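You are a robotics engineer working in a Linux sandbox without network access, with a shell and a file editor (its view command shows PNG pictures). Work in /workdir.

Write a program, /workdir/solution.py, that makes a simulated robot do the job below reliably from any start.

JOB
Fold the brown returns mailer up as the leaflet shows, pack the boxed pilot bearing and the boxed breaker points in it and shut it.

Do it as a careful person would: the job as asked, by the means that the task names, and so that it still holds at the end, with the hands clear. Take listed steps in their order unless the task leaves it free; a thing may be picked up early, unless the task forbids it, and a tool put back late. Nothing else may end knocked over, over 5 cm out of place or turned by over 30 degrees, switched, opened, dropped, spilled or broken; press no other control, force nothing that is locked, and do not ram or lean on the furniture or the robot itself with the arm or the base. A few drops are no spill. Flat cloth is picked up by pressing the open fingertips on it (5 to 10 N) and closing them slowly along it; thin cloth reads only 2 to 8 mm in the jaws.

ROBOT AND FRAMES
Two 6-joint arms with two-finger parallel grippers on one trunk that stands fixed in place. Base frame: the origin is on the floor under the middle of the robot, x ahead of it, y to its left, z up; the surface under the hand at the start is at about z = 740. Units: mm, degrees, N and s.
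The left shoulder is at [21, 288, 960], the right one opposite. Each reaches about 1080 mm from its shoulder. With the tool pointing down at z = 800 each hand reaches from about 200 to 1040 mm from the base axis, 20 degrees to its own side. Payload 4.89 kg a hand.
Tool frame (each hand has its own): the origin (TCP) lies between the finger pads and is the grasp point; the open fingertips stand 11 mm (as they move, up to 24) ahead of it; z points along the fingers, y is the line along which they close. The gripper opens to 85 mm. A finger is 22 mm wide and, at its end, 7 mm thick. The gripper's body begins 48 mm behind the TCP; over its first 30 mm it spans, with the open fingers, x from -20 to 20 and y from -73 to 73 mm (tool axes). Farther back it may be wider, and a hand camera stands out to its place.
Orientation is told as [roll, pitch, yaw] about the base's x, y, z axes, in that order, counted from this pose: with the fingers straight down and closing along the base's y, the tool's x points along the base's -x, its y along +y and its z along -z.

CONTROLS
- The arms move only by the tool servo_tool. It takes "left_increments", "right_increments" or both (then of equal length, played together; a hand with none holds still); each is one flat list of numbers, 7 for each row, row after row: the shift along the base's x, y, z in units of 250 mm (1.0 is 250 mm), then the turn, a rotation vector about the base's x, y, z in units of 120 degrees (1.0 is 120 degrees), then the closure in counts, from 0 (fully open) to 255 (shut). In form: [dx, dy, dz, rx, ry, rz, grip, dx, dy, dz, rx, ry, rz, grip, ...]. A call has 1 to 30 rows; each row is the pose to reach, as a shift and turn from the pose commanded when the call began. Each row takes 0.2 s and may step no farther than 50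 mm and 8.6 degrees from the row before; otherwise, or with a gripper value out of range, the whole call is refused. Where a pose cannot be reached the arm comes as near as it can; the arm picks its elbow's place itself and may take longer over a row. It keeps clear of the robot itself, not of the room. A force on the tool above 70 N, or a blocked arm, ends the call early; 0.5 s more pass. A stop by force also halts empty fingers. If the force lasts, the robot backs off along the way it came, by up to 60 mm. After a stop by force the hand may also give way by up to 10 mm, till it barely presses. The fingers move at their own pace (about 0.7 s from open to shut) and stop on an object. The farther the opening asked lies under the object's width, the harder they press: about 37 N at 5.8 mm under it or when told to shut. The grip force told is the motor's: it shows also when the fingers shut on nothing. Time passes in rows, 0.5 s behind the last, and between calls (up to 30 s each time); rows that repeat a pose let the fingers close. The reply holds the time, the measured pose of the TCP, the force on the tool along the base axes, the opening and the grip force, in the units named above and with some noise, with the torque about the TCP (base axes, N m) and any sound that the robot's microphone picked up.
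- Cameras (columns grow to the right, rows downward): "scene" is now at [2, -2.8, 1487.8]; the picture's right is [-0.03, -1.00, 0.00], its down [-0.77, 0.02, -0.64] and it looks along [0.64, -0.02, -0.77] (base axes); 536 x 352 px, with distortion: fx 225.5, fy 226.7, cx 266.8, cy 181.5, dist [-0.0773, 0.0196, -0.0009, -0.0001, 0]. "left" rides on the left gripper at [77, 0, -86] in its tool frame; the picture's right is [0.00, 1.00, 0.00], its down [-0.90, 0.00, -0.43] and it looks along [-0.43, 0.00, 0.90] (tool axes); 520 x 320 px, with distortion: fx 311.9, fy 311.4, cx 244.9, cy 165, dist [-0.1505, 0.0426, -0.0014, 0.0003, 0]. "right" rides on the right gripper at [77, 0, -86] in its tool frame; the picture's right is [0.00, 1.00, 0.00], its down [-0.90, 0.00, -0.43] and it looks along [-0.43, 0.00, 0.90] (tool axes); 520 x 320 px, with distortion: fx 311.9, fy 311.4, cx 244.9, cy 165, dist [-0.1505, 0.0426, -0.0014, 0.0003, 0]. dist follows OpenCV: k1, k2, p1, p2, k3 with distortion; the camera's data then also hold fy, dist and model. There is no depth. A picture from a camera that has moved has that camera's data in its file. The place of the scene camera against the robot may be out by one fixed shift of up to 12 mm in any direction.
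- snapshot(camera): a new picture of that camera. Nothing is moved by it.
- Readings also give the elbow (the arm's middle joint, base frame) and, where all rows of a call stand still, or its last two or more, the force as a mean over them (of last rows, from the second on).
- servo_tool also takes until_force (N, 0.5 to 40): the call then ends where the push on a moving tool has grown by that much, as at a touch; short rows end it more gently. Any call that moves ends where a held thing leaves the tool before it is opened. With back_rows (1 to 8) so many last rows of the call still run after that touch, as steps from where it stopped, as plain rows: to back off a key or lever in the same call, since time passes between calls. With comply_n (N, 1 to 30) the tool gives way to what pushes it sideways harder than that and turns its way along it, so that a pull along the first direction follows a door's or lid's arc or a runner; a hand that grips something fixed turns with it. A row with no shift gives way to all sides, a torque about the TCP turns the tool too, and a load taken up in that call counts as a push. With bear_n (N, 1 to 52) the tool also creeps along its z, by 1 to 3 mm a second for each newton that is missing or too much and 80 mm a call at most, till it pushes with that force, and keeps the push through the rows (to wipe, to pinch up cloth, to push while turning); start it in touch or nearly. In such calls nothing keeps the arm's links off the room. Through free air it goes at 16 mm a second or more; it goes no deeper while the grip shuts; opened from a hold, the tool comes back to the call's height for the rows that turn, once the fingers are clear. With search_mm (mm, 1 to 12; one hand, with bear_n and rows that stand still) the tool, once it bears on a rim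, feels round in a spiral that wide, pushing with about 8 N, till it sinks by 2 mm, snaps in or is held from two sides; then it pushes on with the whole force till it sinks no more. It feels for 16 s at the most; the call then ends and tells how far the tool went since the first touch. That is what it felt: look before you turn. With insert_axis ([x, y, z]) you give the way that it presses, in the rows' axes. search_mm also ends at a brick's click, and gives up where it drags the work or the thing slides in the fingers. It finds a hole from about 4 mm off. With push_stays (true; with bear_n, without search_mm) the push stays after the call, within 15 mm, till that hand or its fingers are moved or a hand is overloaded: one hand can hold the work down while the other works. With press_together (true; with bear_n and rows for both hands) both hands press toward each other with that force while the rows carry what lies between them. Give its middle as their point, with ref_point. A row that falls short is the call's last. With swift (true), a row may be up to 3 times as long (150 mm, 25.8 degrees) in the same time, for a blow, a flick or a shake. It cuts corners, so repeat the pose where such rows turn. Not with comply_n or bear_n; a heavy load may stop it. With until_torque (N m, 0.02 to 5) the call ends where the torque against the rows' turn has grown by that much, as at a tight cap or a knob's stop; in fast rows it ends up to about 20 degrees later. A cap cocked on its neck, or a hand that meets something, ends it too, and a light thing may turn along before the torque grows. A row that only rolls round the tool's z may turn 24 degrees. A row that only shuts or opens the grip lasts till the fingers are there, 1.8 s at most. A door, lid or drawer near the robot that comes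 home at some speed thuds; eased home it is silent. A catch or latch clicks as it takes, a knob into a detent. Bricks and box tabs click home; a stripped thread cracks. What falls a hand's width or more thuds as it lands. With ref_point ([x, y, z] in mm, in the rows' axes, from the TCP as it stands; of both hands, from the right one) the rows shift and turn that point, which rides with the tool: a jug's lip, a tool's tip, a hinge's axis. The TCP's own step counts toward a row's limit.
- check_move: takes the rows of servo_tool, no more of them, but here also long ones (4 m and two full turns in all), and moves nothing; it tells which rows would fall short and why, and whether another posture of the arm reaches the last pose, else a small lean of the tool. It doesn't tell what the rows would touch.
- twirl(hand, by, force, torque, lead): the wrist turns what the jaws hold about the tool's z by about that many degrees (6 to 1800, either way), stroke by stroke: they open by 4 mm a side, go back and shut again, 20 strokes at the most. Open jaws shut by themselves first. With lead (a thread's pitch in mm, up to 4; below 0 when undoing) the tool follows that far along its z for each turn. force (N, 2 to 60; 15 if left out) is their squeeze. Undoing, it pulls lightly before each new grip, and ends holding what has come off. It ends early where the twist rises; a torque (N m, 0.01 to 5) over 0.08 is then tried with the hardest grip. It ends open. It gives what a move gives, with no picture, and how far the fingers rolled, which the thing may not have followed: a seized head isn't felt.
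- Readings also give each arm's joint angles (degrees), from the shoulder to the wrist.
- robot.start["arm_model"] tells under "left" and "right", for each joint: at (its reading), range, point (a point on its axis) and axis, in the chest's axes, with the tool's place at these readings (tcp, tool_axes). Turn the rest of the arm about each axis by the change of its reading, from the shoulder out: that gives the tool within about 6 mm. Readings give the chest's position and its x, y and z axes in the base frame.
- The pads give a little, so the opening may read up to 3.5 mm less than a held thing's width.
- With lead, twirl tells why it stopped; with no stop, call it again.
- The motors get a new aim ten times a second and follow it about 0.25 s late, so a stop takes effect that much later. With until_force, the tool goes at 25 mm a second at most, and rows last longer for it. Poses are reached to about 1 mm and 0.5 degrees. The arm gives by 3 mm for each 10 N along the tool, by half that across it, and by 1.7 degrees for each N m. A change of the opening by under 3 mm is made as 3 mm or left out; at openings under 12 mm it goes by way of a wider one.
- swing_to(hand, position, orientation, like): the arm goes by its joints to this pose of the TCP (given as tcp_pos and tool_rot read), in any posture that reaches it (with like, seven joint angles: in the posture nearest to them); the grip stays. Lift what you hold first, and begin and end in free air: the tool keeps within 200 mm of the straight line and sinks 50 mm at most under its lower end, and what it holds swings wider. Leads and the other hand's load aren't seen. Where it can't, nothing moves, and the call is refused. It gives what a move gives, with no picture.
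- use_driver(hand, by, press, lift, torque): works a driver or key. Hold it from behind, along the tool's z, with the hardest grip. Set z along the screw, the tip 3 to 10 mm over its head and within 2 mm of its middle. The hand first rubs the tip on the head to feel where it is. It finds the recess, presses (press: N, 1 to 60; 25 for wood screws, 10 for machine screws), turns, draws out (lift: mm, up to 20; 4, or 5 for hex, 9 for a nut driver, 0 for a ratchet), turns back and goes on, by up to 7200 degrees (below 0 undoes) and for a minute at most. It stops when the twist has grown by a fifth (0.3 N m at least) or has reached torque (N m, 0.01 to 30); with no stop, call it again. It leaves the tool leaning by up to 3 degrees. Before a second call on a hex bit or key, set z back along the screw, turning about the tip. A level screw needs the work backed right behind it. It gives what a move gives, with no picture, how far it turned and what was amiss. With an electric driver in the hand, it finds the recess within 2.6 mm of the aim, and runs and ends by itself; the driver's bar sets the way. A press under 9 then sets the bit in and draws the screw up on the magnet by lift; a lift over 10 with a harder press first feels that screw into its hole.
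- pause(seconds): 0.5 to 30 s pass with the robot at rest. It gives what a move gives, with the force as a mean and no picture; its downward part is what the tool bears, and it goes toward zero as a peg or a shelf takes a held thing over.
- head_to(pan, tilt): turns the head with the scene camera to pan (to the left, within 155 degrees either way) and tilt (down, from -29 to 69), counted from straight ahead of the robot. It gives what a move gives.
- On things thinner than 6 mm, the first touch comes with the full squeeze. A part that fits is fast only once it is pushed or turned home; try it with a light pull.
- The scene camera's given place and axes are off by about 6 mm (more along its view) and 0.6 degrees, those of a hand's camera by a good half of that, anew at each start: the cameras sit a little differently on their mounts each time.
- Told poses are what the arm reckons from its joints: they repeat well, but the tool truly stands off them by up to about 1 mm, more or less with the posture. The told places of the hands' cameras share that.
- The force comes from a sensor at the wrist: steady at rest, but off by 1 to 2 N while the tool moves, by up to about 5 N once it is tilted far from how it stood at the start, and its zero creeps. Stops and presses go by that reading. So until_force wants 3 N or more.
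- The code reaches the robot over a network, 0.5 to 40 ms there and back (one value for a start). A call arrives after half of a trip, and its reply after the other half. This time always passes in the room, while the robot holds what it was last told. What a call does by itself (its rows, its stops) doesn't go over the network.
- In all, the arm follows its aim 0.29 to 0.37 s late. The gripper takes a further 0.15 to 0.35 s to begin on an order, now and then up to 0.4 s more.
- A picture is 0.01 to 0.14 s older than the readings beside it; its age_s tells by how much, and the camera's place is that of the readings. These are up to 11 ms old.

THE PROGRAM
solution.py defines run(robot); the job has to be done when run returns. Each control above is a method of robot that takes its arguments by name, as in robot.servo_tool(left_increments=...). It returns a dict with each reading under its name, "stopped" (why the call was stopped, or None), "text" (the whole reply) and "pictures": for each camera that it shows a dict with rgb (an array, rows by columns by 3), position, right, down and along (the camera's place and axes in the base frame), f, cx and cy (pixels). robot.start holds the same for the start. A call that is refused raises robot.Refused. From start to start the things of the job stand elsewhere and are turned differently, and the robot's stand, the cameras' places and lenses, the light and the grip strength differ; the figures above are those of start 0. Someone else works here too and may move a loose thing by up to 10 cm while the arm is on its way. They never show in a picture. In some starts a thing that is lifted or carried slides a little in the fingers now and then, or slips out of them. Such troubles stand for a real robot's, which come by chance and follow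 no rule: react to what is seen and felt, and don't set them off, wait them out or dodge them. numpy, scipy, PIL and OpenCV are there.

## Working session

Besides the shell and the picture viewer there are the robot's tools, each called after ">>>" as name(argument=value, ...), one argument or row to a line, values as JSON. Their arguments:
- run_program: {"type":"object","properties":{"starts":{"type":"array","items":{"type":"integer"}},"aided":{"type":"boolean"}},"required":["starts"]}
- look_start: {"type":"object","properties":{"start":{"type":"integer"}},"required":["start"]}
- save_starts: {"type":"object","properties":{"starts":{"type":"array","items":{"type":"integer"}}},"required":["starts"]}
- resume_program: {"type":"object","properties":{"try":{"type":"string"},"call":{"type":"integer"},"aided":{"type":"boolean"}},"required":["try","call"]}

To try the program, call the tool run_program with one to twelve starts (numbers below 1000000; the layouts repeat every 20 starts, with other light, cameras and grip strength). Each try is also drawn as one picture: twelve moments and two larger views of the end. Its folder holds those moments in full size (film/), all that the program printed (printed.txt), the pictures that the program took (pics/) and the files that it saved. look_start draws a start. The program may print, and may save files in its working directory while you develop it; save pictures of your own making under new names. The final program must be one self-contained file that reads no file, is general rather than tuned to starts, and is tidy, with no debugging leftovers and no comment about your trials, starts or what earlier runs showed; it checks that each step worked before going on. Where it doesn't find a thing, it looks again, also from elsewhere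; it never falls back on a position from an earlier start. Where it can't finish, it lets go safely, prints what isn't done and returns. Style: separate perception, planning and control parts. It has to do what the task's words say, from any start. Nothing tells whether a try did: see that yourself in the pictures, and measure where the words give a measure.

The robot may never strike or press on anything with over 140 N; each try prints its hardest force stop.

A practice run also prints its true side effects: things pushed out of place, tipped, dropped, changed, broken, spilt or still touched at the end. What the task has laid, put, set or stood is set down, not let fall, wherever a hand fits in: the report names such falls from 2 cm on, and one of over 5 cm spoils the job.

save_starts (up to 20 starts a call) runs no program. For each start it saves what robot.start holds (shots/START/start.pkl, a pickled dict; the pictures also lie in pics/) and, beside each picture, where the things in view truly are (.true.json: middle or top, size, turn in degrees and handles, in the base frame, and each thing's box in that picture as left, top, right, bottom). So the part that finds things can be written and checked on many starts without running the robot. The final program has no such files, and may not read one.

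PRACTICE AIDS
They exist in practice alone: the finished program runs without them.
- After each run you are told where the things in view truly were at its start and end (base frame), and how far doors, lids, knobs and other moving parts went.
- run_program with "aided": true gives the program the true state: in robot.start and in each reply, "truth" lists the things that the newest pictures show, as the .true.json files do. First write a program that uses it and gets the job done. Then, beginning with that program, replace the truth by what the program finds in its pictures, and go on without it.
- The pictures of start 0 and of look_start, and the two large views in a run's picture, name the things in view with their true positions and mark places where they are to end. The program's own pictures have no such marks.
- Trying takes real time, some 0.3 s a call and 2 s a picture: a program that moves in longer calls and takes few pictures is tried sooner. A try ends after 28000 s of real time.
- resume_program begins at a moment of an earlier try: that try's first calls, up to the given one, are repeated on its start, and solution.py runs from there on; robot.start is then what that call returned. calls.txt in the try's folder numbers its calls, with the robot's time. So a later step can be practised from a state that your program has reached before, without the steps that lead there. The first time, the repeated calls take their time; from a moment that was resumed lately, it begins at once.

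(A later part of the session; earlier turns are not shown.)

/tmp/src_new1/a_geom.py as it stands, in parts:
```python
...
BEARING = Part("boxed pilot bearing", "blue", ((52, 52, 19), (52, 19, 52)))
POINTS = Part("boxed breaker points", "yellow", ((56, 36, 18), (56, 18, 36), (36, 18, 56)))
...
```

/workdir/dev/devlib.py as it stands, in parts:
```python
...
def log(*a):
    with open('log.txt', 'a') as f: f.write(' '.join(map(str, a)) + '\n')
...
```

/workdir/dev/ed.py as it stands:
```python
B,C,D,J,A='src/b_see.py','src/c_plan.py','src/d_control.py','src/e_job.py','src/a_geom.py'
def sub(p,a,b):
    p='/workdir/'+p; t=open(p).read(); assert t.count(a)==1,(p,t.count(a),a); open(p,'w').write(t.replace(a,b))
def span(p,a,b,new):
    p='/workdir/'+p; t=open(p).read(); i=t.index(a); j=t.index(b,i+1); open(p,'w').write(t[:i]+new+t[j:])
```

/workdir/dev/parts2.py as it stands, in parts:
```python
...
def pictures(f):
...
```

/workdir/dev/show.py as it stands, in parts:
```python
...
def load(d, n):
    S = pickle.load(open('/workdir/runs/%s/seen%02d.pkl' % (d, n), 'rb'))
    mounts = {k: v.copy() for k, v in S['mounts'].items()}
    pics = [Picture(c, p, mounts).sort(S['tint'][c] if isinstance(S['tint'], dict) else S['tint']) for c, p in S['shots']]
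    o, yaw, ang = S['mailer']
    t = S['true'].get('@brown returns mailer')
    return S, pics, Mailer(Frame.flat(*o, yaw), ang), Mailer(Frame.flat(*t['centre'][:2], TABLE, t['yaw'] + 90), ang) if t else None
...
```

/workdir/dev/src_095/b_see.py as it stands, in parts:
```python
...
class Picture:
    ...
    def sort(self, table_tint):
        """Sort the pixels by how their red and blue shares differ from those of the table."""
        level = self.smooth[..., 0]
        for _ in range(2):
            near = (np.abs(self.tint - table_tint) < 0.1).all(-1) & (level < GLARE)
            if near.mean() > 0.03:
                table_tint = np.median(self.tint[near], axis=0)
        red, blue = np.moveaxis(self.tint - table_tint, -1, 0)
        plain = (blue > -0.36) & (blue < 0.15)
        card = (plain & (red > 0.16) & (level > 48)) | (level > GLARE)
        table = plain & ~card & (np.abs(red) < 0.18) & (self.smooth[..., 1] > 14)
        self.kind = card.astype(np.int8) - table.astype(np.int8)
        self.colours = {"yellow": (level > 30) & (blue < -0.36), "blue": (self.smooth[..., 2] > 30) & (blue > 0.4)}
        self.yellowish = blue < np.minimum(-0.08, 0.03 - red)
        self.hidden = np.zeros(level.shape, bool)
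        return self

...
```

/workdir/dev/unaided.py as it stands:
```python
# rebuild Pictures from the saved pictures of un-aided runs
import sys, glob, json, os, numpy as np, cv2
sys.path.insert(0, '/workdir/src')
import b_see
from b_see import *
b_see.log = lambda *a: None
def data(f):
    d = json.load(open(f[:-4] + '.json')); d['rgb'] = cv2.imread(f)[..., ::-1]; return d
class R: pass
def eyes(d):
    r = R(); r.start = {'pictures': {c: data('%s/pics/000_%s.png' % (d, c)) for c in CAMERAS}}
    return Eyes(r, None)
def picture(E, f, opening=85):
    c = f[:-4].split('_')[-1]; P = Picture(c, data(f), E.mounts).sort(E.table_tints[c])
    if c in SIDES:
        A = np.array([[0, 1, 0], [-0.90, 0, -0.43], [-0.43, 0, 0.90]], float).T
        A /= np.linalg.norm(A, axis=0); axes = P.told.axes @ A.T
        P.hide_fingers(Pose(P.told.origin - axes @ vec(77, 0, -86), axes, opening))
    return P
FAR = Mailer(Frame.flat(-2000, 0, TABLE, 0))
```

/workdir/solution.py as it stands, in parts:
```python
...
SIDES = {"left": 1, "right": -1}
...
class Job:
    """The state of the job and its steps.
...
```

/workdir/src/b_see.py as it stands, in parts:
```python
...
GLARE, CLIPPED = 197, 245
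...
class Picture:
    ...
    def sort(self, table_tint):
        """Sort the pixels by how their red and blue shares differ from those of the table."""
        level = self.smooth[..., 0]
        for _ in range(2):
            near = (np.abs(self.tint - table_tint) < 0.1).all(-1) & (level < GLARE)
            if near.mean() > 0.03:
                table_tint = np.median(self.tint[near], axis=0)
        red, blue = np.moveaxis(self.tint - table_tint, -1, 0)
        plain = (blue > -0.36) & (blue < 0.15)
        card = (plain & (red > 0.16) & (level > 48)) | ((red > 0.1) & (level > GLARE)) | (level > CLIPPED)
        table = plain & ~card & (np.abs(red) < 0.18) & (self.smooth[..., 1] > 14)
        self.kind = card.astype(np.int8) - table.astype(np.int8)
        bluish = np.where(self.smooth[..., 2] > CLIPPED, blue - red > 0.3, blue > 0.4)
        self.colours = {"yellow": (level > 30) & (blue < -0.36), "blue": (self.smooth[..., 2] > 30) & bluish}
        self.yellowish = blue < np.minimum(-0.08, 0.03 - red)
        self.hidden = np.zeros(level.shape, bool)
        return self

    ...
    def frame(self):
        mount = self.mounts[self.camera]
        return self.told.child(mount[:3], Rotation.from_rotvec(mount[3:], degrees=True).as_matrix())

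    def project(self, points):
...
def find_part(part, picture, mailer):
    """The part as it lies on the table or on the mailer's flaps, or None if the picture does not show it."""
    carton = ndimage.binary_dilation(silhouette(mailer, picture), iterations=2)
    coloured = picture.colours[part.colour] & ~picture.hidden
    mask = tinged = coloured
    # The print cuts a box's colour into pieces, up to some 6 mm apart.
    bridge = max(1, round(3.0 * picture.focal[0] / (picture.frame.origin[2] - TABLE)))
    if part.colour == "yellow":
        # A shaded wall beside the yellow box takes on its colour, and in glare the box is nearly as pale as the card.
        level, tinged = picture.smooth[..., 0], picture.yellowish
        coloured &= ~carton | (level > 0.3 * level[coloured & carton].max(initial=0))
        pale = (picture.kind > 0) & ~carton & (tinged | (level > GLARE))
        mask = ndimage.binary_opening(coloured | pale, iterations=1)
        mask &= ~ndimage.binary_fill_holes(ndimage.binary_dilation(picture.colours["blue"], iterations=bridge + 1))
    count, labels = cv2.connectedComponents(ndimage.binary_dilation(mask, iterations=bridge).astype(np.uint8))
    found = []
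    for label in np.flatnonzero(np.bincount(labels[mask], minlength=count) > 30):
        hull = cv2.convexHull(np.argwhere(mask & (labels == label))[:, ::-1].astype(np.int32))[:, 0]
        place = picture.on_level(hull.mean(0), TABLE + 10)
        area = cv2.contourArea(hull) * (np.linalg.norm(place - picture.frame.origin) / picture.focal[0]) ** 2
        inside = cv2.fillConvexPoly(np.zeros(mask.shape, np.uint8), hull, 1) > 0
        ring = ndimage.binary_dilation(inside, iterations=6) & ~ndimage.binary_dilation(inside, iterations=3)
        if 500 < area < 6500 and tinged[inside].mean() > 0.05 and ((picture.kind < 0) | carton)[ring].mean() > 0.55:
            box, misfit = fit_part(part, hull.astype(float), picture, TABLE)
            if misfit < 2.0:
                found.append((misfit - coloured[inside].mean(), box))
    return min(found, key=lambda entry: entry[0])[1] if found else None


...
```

View /tmp/a.png

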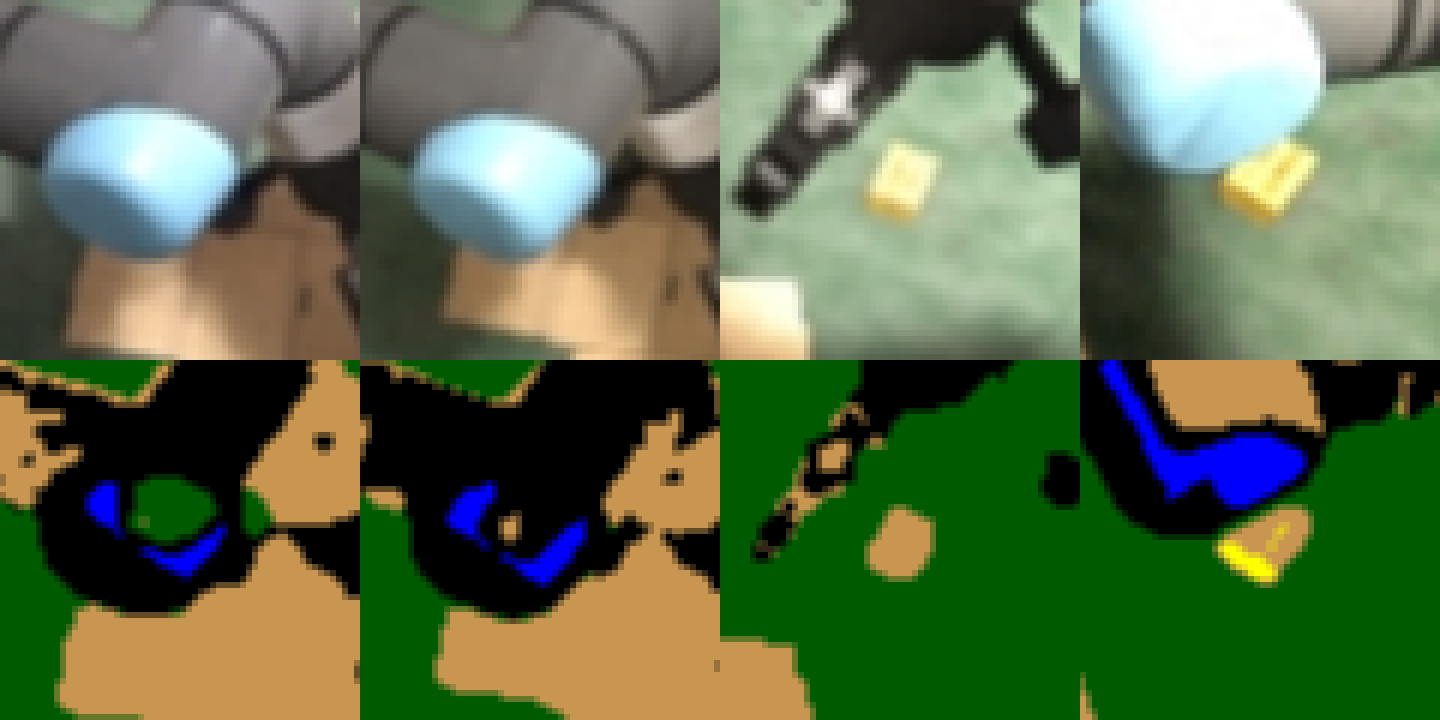

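```bash
cd /workdir && python3 - <<'E'
import sys; sys.path.insert(0,'dev')
from ed import *
sub(B,"""        bluish = np.where(self.smooth[..., 2] > CLIPPED, blue - red > 0.3, blue > 0.4)
        self.colours = {"yellow": (level > 30) & (blue < -0.36), "blue": (self.smooth[..., 2] > 30) & bluish}
        self.yellowish = blue < np.minimum(-0.08, 0.03 - red)
""","""        self.colours = {"yellow": (level > 30) & (blue < -0.36), "blue": (self.smooth[..., 2] > 30) & (blue > 0.4)}
        self.yellowish = blue < np.minimum(-0.08, 0.03 - red)
        self.bleached_blue = (self.smooth[..., 2] > CLIPPED) & (blue - red > 0.3)
""")
sub(B,"""    mask = tinged = coloured
""","")
sub(B,"""    if part.colour == "yellow":
""","""    if part.colour == "blue":
        mask, tinged = coloured | picture.bleached_blue, coloured
    else:
""")
E
sed -n '/^def find_part/,/^def map_table/p' src/b_see.py; python3 dev/stress.py /tmp/stress_new.pkl 095 087;  python3 dev/parts2.py 071 070 082
```

```text
def find_part(part, picture, mailer):
    """The part as it lies on the table or on the mailer's flaps, or None if the picture does not show it."""
    carton = ndimage.binary_dilation(silhouette(mailer, picture), iterations=2)
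    coloured = picture.colours[part.colour] & ~picture.hidden
    # The print cuts a box's colour into pieces, up to some 6 mm apart.
    bridge = max(1, round(3.0 * picture.focal[0] / (picture.frame.origin[2] - TABLE)))
    if part.colour == "blue":
        mask, tinged = coloured | picture.bleached_blue, coloured
    else:
        # A shaded wall beside the yellow box takes on its colour, and in glare the box is nearly as pale as the card.
        level, tinged = picture.smooth[..., 0], picture.yellowish
        coloured &= ~carton | (level > 0.3 * level[coloured & carton].max(initial=0))
        pale = (picture.kind > 0) & ~carton & (tinged | (level > GLARE))
        mask = ndimage.binary_opening(coloured | pale, iterations=1)
        mask &= ~ndimage.binary_fill_holes(ndimage.binary_dilation(picture.colours["blue"], iterations=bridge + 1))
    count, labels = cv2.connectedComponents(ndimage.binary_dilation(mask, iterations=bridge).astype(np.uint8))
    found = []
    for label in np.flatnonzero(np.bincount(labels[mask], minlength=count) > 30):
        hull = cv2.convexHull(np.argwhere(mask & (labels == label))[:, ::-1].astype(np.int32))[:, 0]
        place = picture.on_level(hull.mean(0), TABLE + 10)
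        area = cv2.contourArea(hull) * (np.linalg.norm(place - picture.frame.origin) / picture.focal[0]) ** 2
        inside = cv2.fillConvexPoly(np.zeros(mask.shape, np.uint8), hull, 1) > 0
        ring = ndimage.binary_dilation(inside, iterations=6) & ~ndimage.binary_dilation(inside, iterations=3)
        if 500 < area < 6500 and tinged[inside].mean() > 0.05 and ((picture.kind < 0) | carton)[ring].mean() > 0.55:
            box, misfit = fit_part(part, hull.astype(float), picture, TABLE)
            if misfit < 2.0:
                found.append((misfit - coloured[inside].mean(), box))
    return min(found, key=lambda entry: entry[0])[1] if found else None


def map_table(picture, mailer):
hover blue  0.55:  47 (off 0, new 0) 0.75:  47 (off 0, new 0) 1.00:  47 (off 0, new 0) 1.15:  47 (off 0, new 0) 1.30:  47 (off 0, new 0) 1.50:  47 (off 0, new 0)
hover yellow  0.55:  51 (off 0, new 0) 0.75:  51 (off 0, new 0) 1.00:  51 (off 0, new 0) 1.15:  49 (off 0, new 0) 1.30:  42 (off 0, new 0) 1.50:  41 (off 0, new 0)
near blue  0.55:  40 (off 0, new 0) 0.75:  40 (off 0, new 0) 1.00:  40 (off 0, new 0) 1.15:  40 (off 0, new 0) 1.30:  40 (off 0, new 0) 1.50:  40 (off 0, new 0)
near yellow  0.55:  38 (off 0, new 0) 0.75:  40 (off 0, new 0) 1.00:  41 (off 0, new 0) 1.15:  41 (off 0, new 0) 1.30:  41 (off 0, new 0) 1.50:  41 (off 0, new 0)
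peek blue  0.55:  47 (off 0, new 0) 0.75:  51 (off 0, new 0) 1.00:  52 (off 0, new 0) 1.15:  52 (off 0, new 0) 1.30:  51 (off 0, new 0) 1.50:  49 (off 0, new 0)
peek yellow  0.55:  25 (off 0, new 0) 0.75:  25 (off 0, new 0) 1.00:  25 (off 0, new 0) 1.15:  25 (off 0, new 0) 1.30:  25 (off 0, new 0) 1.50:  24 (off 0, new 0)
yellow scene n 606 in view 580 right 335 rough 114 false 0
yellow hand n 869 in view 434 right 287 rough 41 false 0
blue scene n 606 in view 580 right 371 rough 55 false 0
blue hand n 869 in view 438 right 260 rough 27 false 0
```

```bash
cd /workdir && cat dev/build.py; cat > dev/x_blind.py <<'E'
_seek = Job.seek
BLIND = {}
def _blind(J, part, pictures):
    P = pictures[0]; z, a = P.told.origin[2], P.told.axes[2, 2]
    if P.camera in SIDES and abs(a + .9011) < .004 and 960 < z < 990:
        log('  blind hover'); return None
    if P.camera in SIDES and abs(a + .978) < .006 and 1090 < z < 1115 and not BLIND.get(part):
        BLIND[part] = True; log('  blind peek'); return None
    return _seek(J, part, pictures)
Job.seek = _blind
E
python3 dev/build.py dev dev/x_blind.py && tail -15 solution.py
```

```text
import sys, glob, re, base64, pickle
# usage: build.py final | build.py dev [stop=K] [resume=RUN:K] [extra.py]
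mode = sys.argv[1]; out = []
for f in sorted(glob.glob('/workdir/src/*.py')):
    t = ''.join(l for l in open(f) if not re.match(r'from [a-z]_\w+ import', l))
    if mode == 'final': t = ''.join(l for l in t.splitlines(True) if not l.rstrip().endswith('# dev'))
    out.append(t.strip('\n') + '\n')
if mode != 'final':
    out.append(open('/workdir/dev/devlib.py').read())
    for a in sys.argv[2:]:
        if a.startswith('stop='): out.append('STOP = %s\n' % a[5:])
        elif a.startswith('resume='):
            r, k = a[7:].split(':'); d = glob.glob('/workdir/runs/%s' % (r if '_' in r else r + '_*'))[0]; b = open('%s/state%02d.pkl' % (d, int(k)), 'rb').read()
            out.append('RESUME = %r\nEyes.__init__ = lambda s, r, h: vars(s).update(robot=r, hands=h, mounts={})\n' % base64.b64encode(b)); print(d, 'call', pickle.loads(b)['calls'])
        else: out.append(open(a).read())
open('/workdir/solution.py', 'w').write('\n\n'.join(out))
compile(open('/workdir/solution.py').read(), 'solution.py', 'exec')
    for h in SIDES:
        m = H.measured(h); d = np.linalg.norm(m.position - H.aim[h].position); a = np.linalg.norm(rotation_between(m, H.aim[h]))
        if np.linalg.norm(H.force(h)) < 4 and (d > 2.5 or a > 1.5): log('  lag', h, 't%.0f %.1f mm %.1f deg' % (H.reading['time_s'], d, a))


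_seek = Job.seek
BLIND = {}
def _blind(J, part, pictures):
    P = pictures[0]; z, a = P.told.origin[2], P.told.axes[2, 2]
    if P.camera in SIDES and abs(a + .9011) < .004 and 960 < z < 990:
        log('  blind hover'); return None
    if P.camera in SIDES and abs(a + .978) < .006 and 1090 < z < 1115 and not BLIND.get(part):
        BLIND[part] = True; log('  blind peek'); return None
    return _seek(J, part, pictures)
Job.seek = _blind
```

>>> run_program(
  starts=[256,263],
  aided=true,
)

```text
start 256: the program ran to its end; ended at 486 s after 304 calls; force stops 0; side effects: none; picture: runs/096_start256/film.png
truly, at the start (base frame, mm): brown returns mailer middle [495.0, 93.0, 741.0], turned -110.0 degrees; boxed pilot bearing middle [621.0, 462.0, 749.0], turned 70.0 degrees; brown returns mailer inside top [499.0, 92.0, 743.0], turned -110.0 degrees; boxed breaker points middle [625.0, -217.0, 749.0], turned -151.0 degrees; brown returns mailer right back ear middle [535.0, -36.0, 741.0], turned to 0.0 degrees (shut 90.0, open 0.0); brown returns mailer right lid wing middle [616.0, -57.0, 741.0], turned to 0.0 degrees (shut 90.0, open 0.0); brown returns mailer right wall top middle [442.0, -53.0, 741.0], turned to -0.0 degrees (shut 90.0, open 0.0); brown returns mailer right inner wall middle [431.0, -85.0, 741.0], turned to -0.0 degrees (shut 90.0, open 0.0); brown returns mailer right outer wall middle [454.0, -20.0, 741.0], turned to -0.0 degrees (shut 90.0, open 0.0); brown returns mailer left inner wall middle [559.0, 271.0, 741.0], turned to -0.0 degrees (shut 90.0, open 0.0); brown returns mailer back wall middle [573.0, 65.0, 741.0], turned to -0.0 degrees (shut 90.0, open 0.0); brown returns mailer lid middle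 [650.0, 37.0, 741.0], turned to -0.0 degrees (shut 90.0, open 0.0); brown returns mailer left wall top middle [547.0, 239.0, 741.0], turned to -0.0 degrees (shut 90.0, open 0.0); brown returns mailer tuck flap middle [723.0, 11.0, 741.0], turned to -0.0 degrees (shut 90.0, open 0.0); brown returns mailer right front ear middle [382.0, 19.0, 741.0], turned to -0.0 degrees (shut 90.0, open 0.0); brown returns mailer left back ear middle [608.0, 167.0, 741.0], turned to 0.0 degrees (shut 90.0, open 0.0)
truly, at the end (base frame, mm): brown returns mailer left wall top middle [570.0, 90.0, 804.0], turned to 92.4 degrees (shut 90.0, open 0.0); brown returns mailer right wall top middle [574.0, -80.0, 804.0], turned to 91.5 degrees (shut 90.0, open 0.0); brown returns mailer left lid wing middle [572.0, 82.0, 779.0], turned to 89.8 degrees (shut 90.0, open 0.0); brown returns mailer right lid wing middle [575.0, -72.0, 779.0], turned to 89.1 degrees (shut 90.0, open 0.0); brown returns mailer left outer wall middle [570.0, 93.0, 773.0], turned to 89.6 degrees (shut 90.0, open 0.0); brown returns mailer right outer wall middle [574.0, -84.0, 773.0], turned to 89.6 degrees (shut 90.0, open 0.0); brown returns mailer left inner wall middle [570.0, 86.0, 774.0], turned to 87.0 degrees (shut 90.0, open 0.0); brown returns mailer right inner wall middle [574.0, -76.0, 774.0], turned to 87.9 degrees (shut 90.0, open 0.0); brown returns mailer lid middle [572.0, 5.0, 802.0], turned to 91.5 degrees (shut 90.0, open 0.0); brown returns mailer back wall middle [623.0, 6.0, 773.0], turned to 91.1 degrees (shut 90.0, open 0.0); brown returns mailer front wall middle [520.0, 4.0, 773.0], turned to 89.2 degrees (shut 90.0, open 0.0); mailer leaflet middle [972.0, 115.0, 873.0], turned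 -100.0 degrees
truly, parts that move: brown returns mailer right back ear turns from 90 (shut) to 0 (open) degrees: 0 at the start, -55.4 to 163.7 on the way, 89.4 at the end; brown returns mailer right lid wing turns from 90 (shut) to 0 (open) degrees: 0 at the start, 0 to 164.9 on the way, 89.1 at the end; brown returns mailer right wall top turns from 90 (shut) to 0 (open) degrees: -0 at the start, -0 to 98.4 on the way, 91.5 at the end; brown returns mailer right inner wall turns from 90 (shut) to 0 (open) degrees: -0 at the start, -0.3 to 109.5 on the way, 87.9 at the end; brown returns mailer right outer wall turns from 90 (shut) to 0 (open) degrees: -0 at the start, -0 to 90.4 on the way, 89.6 at the end; brown returns mailer left inner wall turns from 90 (shut) to 0 (open) degrees: -0 at the start, -0 to 109.8 on the way, 87 at the end; brown returns mailer back wall turns from 90 (shut) to 0 (open) degrees: -0 at the start, -0 to 155.3 on the way, 91.1 at the end; brown returns mailer lid turns from 90 (shut) to 0 (open) degrees: -0 at the start, -33 to 91.5 on the way, 91.5 at the end
Could not pack the boxed pilot bearing: the boxed pilot bearing is not in the box
The mailer is folded, packed and shut.

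start 263: the program ran to its end; ended at 529 s after 318 calls; force stops 0; side effects: none; picture: runs/096_start263/film.png
truly, at the start (base frame, mm): brown returns mailer middle [626.0, 154.0, 741.0], turned -73.0 degrees; boxed pilot bearing middle [664.0, 433.0, 749.0], turned -121.0 degrees; brown returns mailer inside top [630.0, 155.0, 743.0], turned -73.0 degrees; boxed breaker points middle [645.0, -235.0, 749.0], turned 106.0 degrees; brown returns mailer left inner wall middle [571.0, 334.0, 741.0], turned to -0.0 degrees (shut 90.0, open 0.0); brown returns mailer left wall top middle [581.0, 302.0, 741.0], turned to -0.0 degrees (shut 90.0, open 0.0); brown returns mailer right inner wall middle [681.0, -27.0, 741.0], turned to -0.0 degrees (shut 90.0, open 0.0); brown returns mailer left outer wall middle [591.0, 269.0, 741.0], turned to -0.0 degrees (shut 90.0, open 0.0); brown returns mailer right front ear middle [579.0, 27.0, 741.0], turned to -0.0 degrees (shut 90.0, open 0.0); brown returns mailer right wall top middle [671.0, 6.0, 741.0], turned to -0.0 degrees (shut 90.0, open 0.0); brown returns mailer left front ear middle [517.0, 233.0, 741.0], turned to -0.0 degrees (shut 90.0, open 0.0); brown returns mailer right outer wall middle [661.0, 39.0, 741.0], turned to -0.0 degrees (shut 90.0, open 0.0); brown returns mailer left back ear middle [673.0, 281.0, 741.0], turned to 0.0 degrees (shut 90.0, open 0.0); brown returns mailer right back ear middle [735.0, 75.0, 741.0], turned to 0.0 degrees (shut 90.0, open 0.0); brown returns mailer front wall middle [547.0, 130.0, 741.0], turned to 0.0 degrees (shut 90.0, open 0.0); brown returns mailer left lid wing middle [754.0, 298.0, 741.0], turned to 0.0 degrees (shut 90.0,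 open 0.0)
truly, at the end (base frame, mm): brown returns mailer left wall top middle [580.0, 88.0, 804.0], turned to 92.4 degrees (shut 90.0, open 0.0); brown returns mailer right wall top middle [572.0, -82.0, 804.0], turned to 91.6 degrees (shut 90.0, open 0.0); brown returns mailer left lid wing middle [581.0, 80.0, 779.0], turned to 90.3 degrees (shut 90.0, open 0.0); brown returns mailer right lid wing middle [574.0, -74.0, 779.0], turned to 91.5 degrees (shut 90.0, open 0.0); brown returns mailer left outer wall middle [580.0, 91.0, 773.0], turned to 89.6 degrees (shut 90.0, open 0.0); brown returns mailer right outer wall middle [572.0, -86.0, 773.0], turned to 89.6 degrees (shut 90.0, open 0.0); brown returns mailer left inner wall middle [580.0, 84.0, 774.0], turned to 87.0 degrees (shut 90.0, open 0.0); brown returns mailer right inner wall middle [572.0, -78.0, 774.0], turned to 87.7 degrees (shut 90.0, open 0.0); brown returns mailer lid middle [576.0, 3.0, 802.0], turned to 91.5 degrees (shut 90.0, open 0.0); brown returns mailer back wall middle [627.0, 0.0, 773.0], turned to 91.1 degrees (shut 90.0, open 0.0); brown returns mailer front wall middle [524.0, 5.0, 773.0], turned to 89.2 degrees (shut 90.0, open 0.0); mailer leaflet middle [1055.0, 26.0, 873.0], turned -80.0 degrees
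truly, parts that move: brown returns mailer left inner wall turns from 90 (shut) to 0 (open) degrees: -0 at the start, -0 to 109.7 on the way, 87 at the end; brown returns mailer left wall top turns from 90 (shut) to 0 (open) degrees: -0 at the start, -0 to 98.8 on the way, 92.4 at the end; brown returns mailer right inner wall turns from 90 (shut) to 0 (open) degrees: -0 at the start, -0.2 to 110.6 on the way, 87.7 at the end; brown returns mailer left outer wall turns from 90 (shut) to 0 (open) degrees: -0 at the start, -0 to 90.4 on the way, 89.6 at the end; brown returns mailer right front ear turns from 90 (shut) to 0 (open) degrees: -0 at the start, -0 to 171.6 on the way, 89.4 at the end; brown returns mailer right wall top turns from 90 (shut) to 0 (open) degrees: -0 at the start, -0 to 98.2 on the way, 91.6 at the end; brown returns mailer left front ear turns from 90 (shut) to 0 (open) degrees: -0 at the start, -0 to 168.4 on the way, 89.4 at the end; brown returns mailer right outer wall turns from 90 (shut) to 0 (open) degrees: -0 at the start, -0.3 to 90.4 on the way, 89.6 at the end
The mailer is folded, packed and shut.
```

```bash
cd /workdir && cp dev/final_095.py solution.py; for s in 256 263; do sed -n '/== 8/,/== 10/p' runs/096_start$s/log.txt | cut -c1-170; echo; done; ls runs/096_start256/pics | grep png | tr '\n' ' '
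```

```text
== 8 pack the boxed pilot bearing (call 161)
      share 0.96 [(226, 28), (218, 3), (226, 0)]
  seen14 t0 568 1 y1.0 err -0.9 -0.4 -0.0 lid=-0/0
  blue by scene 618 461 y-19  err -3.5 -0.6 +1
  blind hover
  blue by scene 619 462 y71  err -2.3 +0.0 +1
  blue by left 619 463 y70  err -2.2 +1.0 +0
  picked    t306 L[0,0,0] w51.9 R[0,0,-1] w85.1 | 569 1 741 y1 t0
      share 0.93 [(231, 32), (224, 0)]
  seen15 t0 569 1 y0.7 err -0.5 -0.3 -0.3 lid=0/0
  !! stopped in row 8 (left hand): the force on the tool changed by as much as was asked; the commanded pose now lies on the row's line, as far along as the tool got
  down      t316 L[1,-1,0] w51.9 R[0,0,0] w85.1 | 570 0 741 y1 t0
      share 0.95 [(239, 22), (226, 1)]
  seen16 t0 569 1 y1.1 err -1.5 +1.1 +0.1 lid=-1/-0
  blind peek
      share 0.91 [(222, 45), (230, 0)]
  seen17 t0 570 0 y0.9 err -0.2 +0.4 -0.1 lid=-0/-0
PRINT Could not pack the boxed pilot bearing: the boxed pilot bearing is not in the box
  TROUBLE the boxed pilot bearing is not in the box t329 L[0,0,0] w85.1 R[0,0,0] w85.1 | 570 0 741 y1 t0
      share 0.94 [(237, 44), (216, 3), (226, 0)]
  seen18 t0 569 0 y1.0 err -1.0 +0.4 -0.0 lid=-0/-0
      share 0.93 [(236, 49), (218, 3), (228, 0)]
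  seen19 t0 569 0 y1.0 err -1.1 +0.3 -0.0 lid=-0/-0
      share 0.94 [(237, 28), (223, 1)]
  seen20 t0 569 1 y1.1 err -1.2 +1.1 +0.1 lid=-0/-0
  blue by left 568 -28 y92  err -2.2 -0.1 +0
== 9 pack the boxed breaker points (call 207)
      share 0.93 [(233, 46), (216, 3), (224, 0)]
  seen21 t0 569 0 y1.0 err -0.9 +0.4 -0.0 lid=-0/-0
  yellow by scene 679 -306 y28  err -0.6 -1.1 +1
  blind hover
  yellow by scene 680 -306 y28  err -0.1 -1.3 +1
  yellow by right 679 -305 y28  err -1.3 -0.3 +1
  picked    t348 L[0,0,0] w85.1 R[0,0,0] w36.1 | 570 0 741 y1 t0
      share 0.93 [(227, 27), (213, 5)]
  seen22 t0 569 1 y1.3 err -1.2 +0.8 +0.3 lid=-0/-0
  down      t358 L[0,0,0] w85.1 R[-1,0,1] w36.1 | 570 0 741 y1 t0
      share 0.93 [(239, 34), (227, 0)]
  seen23 t0 570 0 y0.9 err -0.4 +0.2 -0.1 lid=-1/-1
  blind peek
      share 0.94 [(233, 28), (225, 0)]
  seen24 t0 569 1 y1.1 err -1.3 +0.8 +0.1 lid=-1/-1
  yellow by left 564 46 y7  err -5.0 +3.6 +6
== 10 fold the right wing in (call 238)

== 8 pack the boxed pilot bearing (call 175)
      share 0.96 [(303, 26), (229, 2), (217, 3)]
  seen16 t0 570 -1 y-1.5 err +0.3 -0.1 -0.5 lid=0/-0
  blue by scene 666 432 y-22  err +1.7 -1.5 +9
  blind hover
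  blue by scene 668 432 y-30  err +4.2 -1.3 +1
  blue by left 666 434 y58  err +1.8 +0.8 -1
  picked    t327 L[0,0,0] w52.1 R[0,0,-1] w85.0 | 570 -1 741 y-1 t0
      share 0.93 [(305, 35), (225, 4)]
  seen17 t0 569 -2 y-2.0 err -0.6 -0.6 -1.0 lid=-0/-0
  down      t338 L[-1,1,0] w52.1 R[0,0,-1] w85.0 | 571 -1 742 y-1 t1
      share 0.96 [(298, 23), (231, 0)]
  seen18 t0 573 -0 y-1.6 err +2.1 +0.5 -0.6 lid=-1/-1
  blind peek
      share 0.94 [(288, 34), (236, 0)]
  seen19 t0 570 -1 y-1.5 err -0.6 -0.4 -0.5 lid=-1/-1
  blue by right 563 -32 y86  err -0.5 -0.1 -2
== 9 pack the boxed breaker points (call 208)
      share 0.96 [(302, 26), (227, 1), (205, 4)]
  seen20 t0 571 -1 y-1.6 err +0.3 -0.3 -0.6 lid=-1/-1
  yellow by scene 675 -307 y105  err -5.2 -1.6 +1
  blind hover
  yellow by scene 675 -306 y105  err -5.1 -0.9 +1
  yellow by right 682 -304 y104  err +2.3 +1.2 -0
  blind hover
  yellow by scene 675 -306 y105  err -5.1 -0.9 +1
  yellow by right 682 -304 y104  err +2.2 +0.9 -0
  blind hover
  yellow by scene 675 -307 y105  err -5.2 -1.6 +1
  yellow by right 679 -309 y103  err -0.9 -3.7 -1
  picked    t385 L[0,1,-1] w85.0 R[0,0,0] w36.0 | 571 -1 741 y-1 t0
      share 0.95 [(296, 24), (232, 1)]
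  seen21 t0 572 -1 y-1.4 err +0.8 -0.4 -0.4 lid=-1/-1
  down      t397 L[0,0,0] w85.0 R[0,0,0] w36.0 | 571 -1 742 y-1 t0
      share 0.93 [(291, 42), (231, 0)]
  seen22 t0 572 -1 y-1.7 err -0.6 -0.3 -0.7 lid=-1/-2
  blind peek
      share 0.96 [(288, 21), (230, 0)]
  seen23 t0 575 -0 y-1.8 err +1.8 +0.8 -0.8 lid=-1/-2
  yellow by left 576 39 y-3  err +2.7 +1.2 -2
== 10 fold the right wing in (call 253)

000_left.png 000_right.png 000_scene.png 001_scene.png 003_left.png 004_right.png 007_left.png 008_right.png 009_scene.png 011_right.png 014_scene.png 016_right.png 026_right.png 029_scene.png 030_left.png 031_right.png 034_scene.png 035_left.png 036_right.png 041_scene.png 042_left.png 043_right.png 046_scene.png 047_right.png 064_scene.png 065_left.png 095_scene.png 096_left.png 097_right.png 099_scene.png 100_left.png 101_right.png 109_scene.png 110_left.png 125_scene.png 126_left.png 136_scene.png 137_right.png 151_scene.png 152_right.png 176_scene.png 177_left.png 194_scene.png 195_left.png 196_right.png 197_scene.png 199_left.png 201_scene.png 203_left.png 207_scene.png 208_right.png 217_scene.png 218_left.png 221_scene.png 222_right.png 226_scene.png 227_left.png 228_right.png 230_scene.png 231_left.png 232_right.png 234_scene.png 235_left.png 238_scene.png 239_left.png 240_right.png 241_scene.png 243_right.png 245_scene.png 247_right.png 251_scene.png 252_left.png 261_scene.png 262_right.png 265_scene.png 266_left.png 278_scene.png 279_left.png 280_right.png 291_scene.png 292_left.png 293_right.png 306_scene.png 307_left.png 308_right.png 335_scene.png 336_left.png 337_right.png 
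```

```bash
cd /workdir && grep -n "Rbe=" runs/096_start256/log.txt | cut -c1-200; sed -n '/== 3/,/== 6/p' runs/096_start256/log.txt | cut -c1-190; cat > /tmp/t.py <<'E'
import sys; sys.path.insert(0,'/workdir/dev')
from parts2 import *
rows=[]
for n in (16,17,20):
    S,m,pics=pictures('/workdir/runs/096_start256/seen%d.pkl'%n); P=pics[1]; b=find_part(BEARING,P,m); print(n,b and b.frame.origin.round())
    k=np.zeros(P.rgb.shape,'uint8'); k[P.kind>0]=(200,150,80); k[P.kind<0]=(0,90,0); k[P.bleached_blue]=(0,200,255); k[P.colours['blue']]=(0,0,255)
    cx,cy=P.centre.astype(int); s=np.s_[cy-90:cy+90,cx-100:cx+100]
    rows.append(cv2.resize(np.vstack([P.rgb.astype('uint8')[s],k[s]]),None,fx=2.2,fy=2.2,interpolation=0))
cv2.imwrite('/tmp/a.png',np.hstack(rows)[...,::-1])
E
python3 /tmp/t.py
```

```text
37:  over      t115 L[1,-3,11] w3.5 R[0,0,0] w85.1 back=155 front=41 Lbe=-51 Louter=5 Rbe=-55 | 529 0 750 y-2 t5
39:  seen7 t0 536 1 y0.3 err -0.4 -0.0 +0.3 back=94/93 front=41/41 Lbe=-10/-10 lid=-1/0 Rbe=-30/-30
43:  seen8 t0 536 1 y0.3 err -0.4 -0.1 +0.3 back=94/93 front=41/41 Lbe=-10/-10 lid=-1/0 Rbe=-31/-30
44:  holding   t133 L[0,0,0] w85.1 R[1,-1,2] w2.9 back=91 front=52 Lbe=-10 Louter=0 Rbe=-30 | 538 1 741 y0 t0
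46:  seen9 t0 570 1 y-0.1 err -1.2 -0.0 -0.1 back=91/89 Lbe=-11/-10 lid=-1/0 Rbe=-30/-30
50:  seen10 t0 570 1 y0.4 err -1.3 +0.7 +0.4 back=91/90 lid=-1/0 Rbe=-28/-30
56:  seen11 t0 569 1 y0.6 err -0.8 -0.4 +0.6 back=90/89 lid=-1/0 Rbe=-28/-30
57:  back ear  t192 L[0,0,0] w2.9 R[-2,-1,0] w0.0 back=82 front=74 Rbe=164 | 570 2 742 y1 t1
58:  front ear t202 L[-2,0,0] w2.9 R[-1,-1,0] w0.0 Rbe=88 Rfe=168 | 569 1 742 y0 t1
== 3 raise the back wall (call 52)
      share 0.90 [(199, 31), (111, 2)]
  seen6 t0 540 0 y0.2 err -1.1 +0.5 +0.2
  bite -0.9 off -12 d 0.0 s 0.0 t77 L[3,11,6] w61.2 R[-4,-6,9] w3.3 front=80 | 540 -3 741 y-1 t0
  bite 0.8 off 2 d 0.0 s -1.5 t78 L[4,10,5] w60.7 R[-4,-5,8] w3.3 | 540 -3 741 y-1 t0
  lifted    t82 L[1,1,1] w60.5 R[-4,-4,7] w3.3 Lbe=75 | 540 -3 741 y-1 t0
  ear grip  t90 L[-1,-2,2] w2.9 R[-2,-1,8] w3.3 Lbe=60 | 541 0 741 y0 t0
  wall up   t94 L[2,1,-2] w3.3 R[-2,-1,8] w3.3 back=94 Lbe=0 | 540 0 743 y0 t1
  lag right t97 2.8 mm 0.6 deg
  over      t115 L[1,-3,11] w3.5 R[0,0,0] w85.1 back=155 front=41 Lbe=-51 Louter=5 Rbe=-55 | 529 0 750 y-2 t5
      share 0.93 [(208, 13), (205, 22), (207, 9)]
  seen7 t0 536 1 y0.3 err -0.4 -0.0 +0.3 back=94/93 front=41/41 Lbe=-10/-10 lid=-1/0 Rbe=-30/-30
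== 4 fold the left ears in (call 80)
      scan {'front': 40} 348
      share 0.94 [(207, 13), (201, 23), (208, 6)]
  seen8 t0 536 1 y0.3 err -0.4 -0.1 +0.3 back=94/93 front=41/41 Lbe=-10/-10 lid=-1/0 Rbe=-31/-30
  holding   t133 L[0,0,0] w85.1 R[1,-1,2] w2.9 back=91 front=52 Lbe=-10 Louter=0 Rbe=-30 | 538 1 741 y0 t0
      share 0.85 [(162, 21), (220, 45)]
  seen9 t0 570 1 y-0.1 err -1.2 -0.0 -0.1 back=91/89 Lbe=-11/-10 lid=-1/0 Rbe=-30/-30
  back ear  t146 L[-1,0,-1] w0.0 R[0,-1,1] w2.9 back=80 front=74 Lbe=160 | 571 0 742 y0 t0
  front ear t157 L[2,-1,-1] w0.0 R[-5,-2,7] w3.3 Lbe=86 Lfe=172 | 570 1 742 y0 t0
      share 0.86 [(156, 26), (145, 23)]
  seen10 t0 570 1 y0.4 err -1.3 +0.7 +0.4 back=91/90 lid=-1/0 Rbe=-28/-30
      scan {'Lbe': 20} -777
      scan {'Lfe': 20} -1570
== 5 fold the right ears in (call 105)
  holding   t180 L[1,0,1] w3.3 R[-1,0,0] w26.0 back=89 front=84 Lfe=93 | 570 1 742 y0 t0
      share 0.81 [(161, 39), (205, 48)]
  seen11 t0 569 1 y0.6 err -0.8 -0.4 +0.6 back=90/89 lid=-1/0 Rbe=-28/-30
  back ear  t192 L[0,0,0] w2.9 R[-2,-1,0] w0.0 back=82 front=74 Rbe=164 | 570 2 742 y1 t1
  front ear t202 L[-2,0,0] w2.9 R[-1,-1,0] w0.0 Rbe=88 Rfe=168 | 569 1 742 y0 t1
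      share 0.87 [(168, 34), (142, 12)]
  seen12 t0 569 0 y0.6 err -1.1 -0.5 +0.6 back=91/92 lid=-0/0
      scan {'Rbe': 20} -1186
      scan {'Rfe': 20} -1569
== 6 roll the right side in (call 128)
16 [568. -28. 750.]
17 None
20 [568. -28. 750.]
```

View /tmp/a.png

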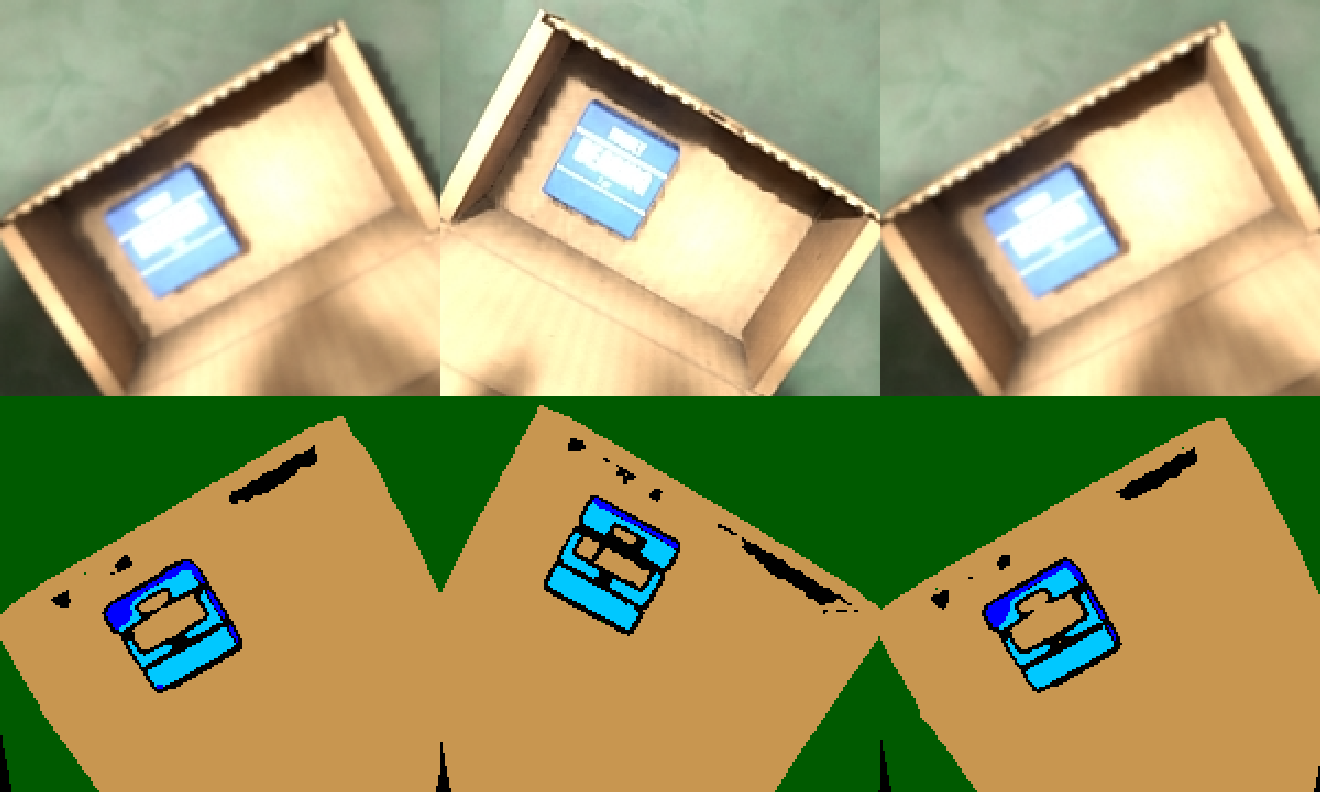

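```bash
cd /workdir && python3 - <<'E'
import sys; sys.path.insert(0,'dev')
from ed import *
sub(B,"""        self.colours = {"yellow": (level > 30) & (blue < -0.36), "blue": (self.smooth[..., 2] > 30) & (blue > 0.4)}
        self.yellowish = blue < np.minimum(-0.08, 0.03 - red)
        self.bleached_blue = (self.smooth[..., 2] > CLIPPED) & (blue - red > 0.3)
""","""        self.colours = {"yellow": (level > 30) & (blue < -0.36), "blue": (self.smooth[..., 2] > 30) & (blue > 0.4)}
        if self.camera in SIDES:
            # Glare bleaches blue to the colour of the arms' joint caps, which the hands' cameras face away from.
            self.colours["blue"] |= (self.smooth[..., 2] > CLIPPED) & (blue - red > 0.3)
        self.yellowish = blue < np.minimum(-0.08, 0.03 - red)
""")
sub(B,"""    coloured = picture.colours[part.colour] & ~picture.hidden
""","""    mask = tinged = coloured = picture.colours[part.colour] & ~picture.hidden
""")
sub(B,"""    if part.colour == "blue":
        mask, tinged = coloured | picture.bleached_blue, coloured
    else:
""","""    if part.colour == "yellow":
""")
sub(B,"        coloured &= ~carton | (level > 0.3 * level[coloured & carton].max(initial=0))\n","        coloured = coloured & (~carton | (level > 0.3 * level[coloured & carton].max(initial=0)))\n")
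E
diff -r dev/src_095 src -x __pycache__; python3 - <<'E'
import sys; sys.path.insert(0,'/workdir/dev')
from parts2 import *
for n in (16,17,20):
    S,m,pics=pictures('/workdir/runs/096_start256/seen%d.pkl'%n); b=find_part(BEARING,pics[1],m); print(n,b and b.frame.origin.round())
E
python3 dev/stress.py /tmp/stress_new.pkl 095 087;  python3 dev/parts2.py 071 070 082 096
```

```text
diff -r -x __pycache__ dev/src_095/b_see.py src/b_see.py
9c9
< GLARE = 197
---
> GLARE, CLIPPED = 197, 245
46c46
<         card = (plain & (red > 0.16) & (level > 48)) | (level > GLARE)
---
>         card = (plain & (red > 0.16) & (level > 48)) | ((red > 0.1) & (level > GLARE)) | (level > CLIPPED)
49a50,52
>         if self.camera in SIDES:
>             # Glare bleaches blue to the colour of the arms' joint caps, which the hands' cameras face away from.
>             self.colours["blue"] |= (self.smooth[..., 2] > CLIPPED) & (blue - red > 0.3)
336,337c339
<     coloured = picture.colours[part.colour] & ~picture.hidden
<     mask = tinged = coloured
---
>     mask = tinged = coloured = picture.colours[part.colour] & ~picture.hidden
341,343c343,346
<         # In glare the yellow box is nearly as pale as the card.
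<         tinged = picture.yellowish
<         pale = (picture.kind > 0) & ~carton & (tinged | (picture.smooth[..., 0] > GLARE))
---
>         # A shaded wall beside the yellow box takes on its colour, and in glare the box is nearly as pale as the card.
>         level, tinged = picture.smooth[..., 0], picture.yellowish
>         coloured = coloured & (~carton | (level > 0.3 * level[coloured & carton].max(initial=0)))
>         pale = (picture.kind > 0) & ~carton & (tinged | (level > GLARE))
diff -r -x __pycache__ dev/src_095/e_job.py src/e_job.py
491c491
<             elif box.frame.near(aimed.frame, 25, 360):
---
>             if box.frame.near(aimed.frame, 25, 360):
545,550c545,553
<     def peek(self, part, hand):
<         """Look into the box; returns the part's place if it lies there."""
<         self.hands.go(hand, peek_pose(self.mailer, hand), settle=1)
<         box = self.seek(part, self.look(hand)[::-1])
<         self.hands.go(hand, watch_pose(self.mailer, hand))
<         return box if box and self.mailer.outside(box.frame.origin) < -8 else None
---
>     def peek(self, part, first):
>         """Look into the box, with the other hand too if need be; returns the part's place if it lies there."""
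>         for hand in (first, OTHER[first]):
>             self.hands.go(hand, peek_pose(self.mailer, hand), settle=1)
>             box = self.seek(part, self.look(hand)[::-1])
>             self.hands.go(hand, watch_pose(self.mailer, hand))
>             if box and self.mailer.outside(box.frame.origin) < -8:
>                 return box
>         return None
16 [568. -28. 750.]
17 [569. -28. 750.]
20 [568. -28. 750.]
hover blue  0.55:  47 (off 0, new 0) 0.75:  47 (off 0, new 0) 1.00:  47 (off 0, new 0) 1.15:  47 (off 0, new 0) 1.30:  47 (off 0, new 0) 1.50:  47 (off 0, new 0)
hover yellow  0.55:  51 (off 0, new 0) 0.75:  51 (off 0, new 0) 1.00:  51 (off 0, new 0) 1.15:  49 (off 0, new 0) 1.30:  42 (off 0, new 0) 1.50:  41 (off 0, new 0)
near blue  0.55:  40 (off 0, new 0) 0.75:  40 (off 0, new 0) 1.00:  40 (off 0, new 0) 1.15:  40 (off 0, new 0) 1.30:  40 (off 0, new 0) 1.50:  40 (off 0, new 0)
near yellow  0.55:  38 (off 0, new 0) 0.75:  40 (off 0, new 0) 1.00:  41 (off 0, new 0) 1.15:  41 (off 0, new 0) 1.30:  41 (off 0, new 0) 1.50:  41 (off 0, new 0)
peek blue  0.55:  47 (off 0, new 0) 0.75:  51 (off 0, new 0) 1.00:  53 (off 0, new 0) 1.15:  53 (off 0, new 0) 1.30:  51 (off 0, new 0) 1.50:  49 (off 0, new 0)
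peek yellow  0.55:  25 (off 0, new 0) 0.75:  25 (off 0, new 0) 1.00:  25 (off 0, new 0) 1.15:  25 (off 0, new 0) 1.30:  25 (off 0, new 0) 1.50:  24 (off 0, new 0)
yellow scene n 661 in view 633 right 369 rough 120 false 0
yellow hand n 948 in view 470 right 310 rough 41 false 2
blue scene n 661 in view 633 right 392 rough 59 false 0
blue hand n 948 in view 483 right 293 rough 32 false 0
```

```bash
cd /workdir && cat > /tmp/t5.py <<'E'
import sys; sys.path.insert(0,'/workdir/dev')
from parts2 import *
R=pickle.load(open('/tmp/parts.pkl','rb')); t=[]
for r in R:
    if r['err'] and r['err']>=40 and r['z']<760:
        S,m,pics=pictures('/workdir/runs/'+r['f']); P=pics[r['i']]; b=find_part(POINTS,P,m); q=P.project(b.frame.origin).astype(int)
        k=np.zeros(P.rgb.shape,'uint8'); k[P.kind>0]=(200,150,80); k[P.kind<0]=(0,90,0); k[P.colours['yellow']]=(255,255,0); k[P.colours['blue']]=(0,0,255)
        im=P.rgb.astype('uint8').copy(); cv2.circle(im,tuple(map(int,q)),22,(255,0,0)); cv2.circle(k,tuple(map(int,q)),22,(255,0,0))
        t.append(np.hstack([im,k])); print(r['f'],r['cam'],b.frame.origin.round(),b.size,S['true']['@boxed breaker points']['centre'],m.frame.origin.round())
cv2.imwrite('/tmp/a.png',np.vstack(t)[...,::-1])
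E
python3 /tmp/t5.py
```

```text
096_start256/seen28.pkl right [619.  15. 758.] (56, 18, 36) [570.0, 46.0, 752.0] [572.   4. 740.]
096_start263/seen27.pkl right [623. -42. 758.] (56, 18, 36) [577.0, 42.0, 752.0] [575.   2. 740.]
```

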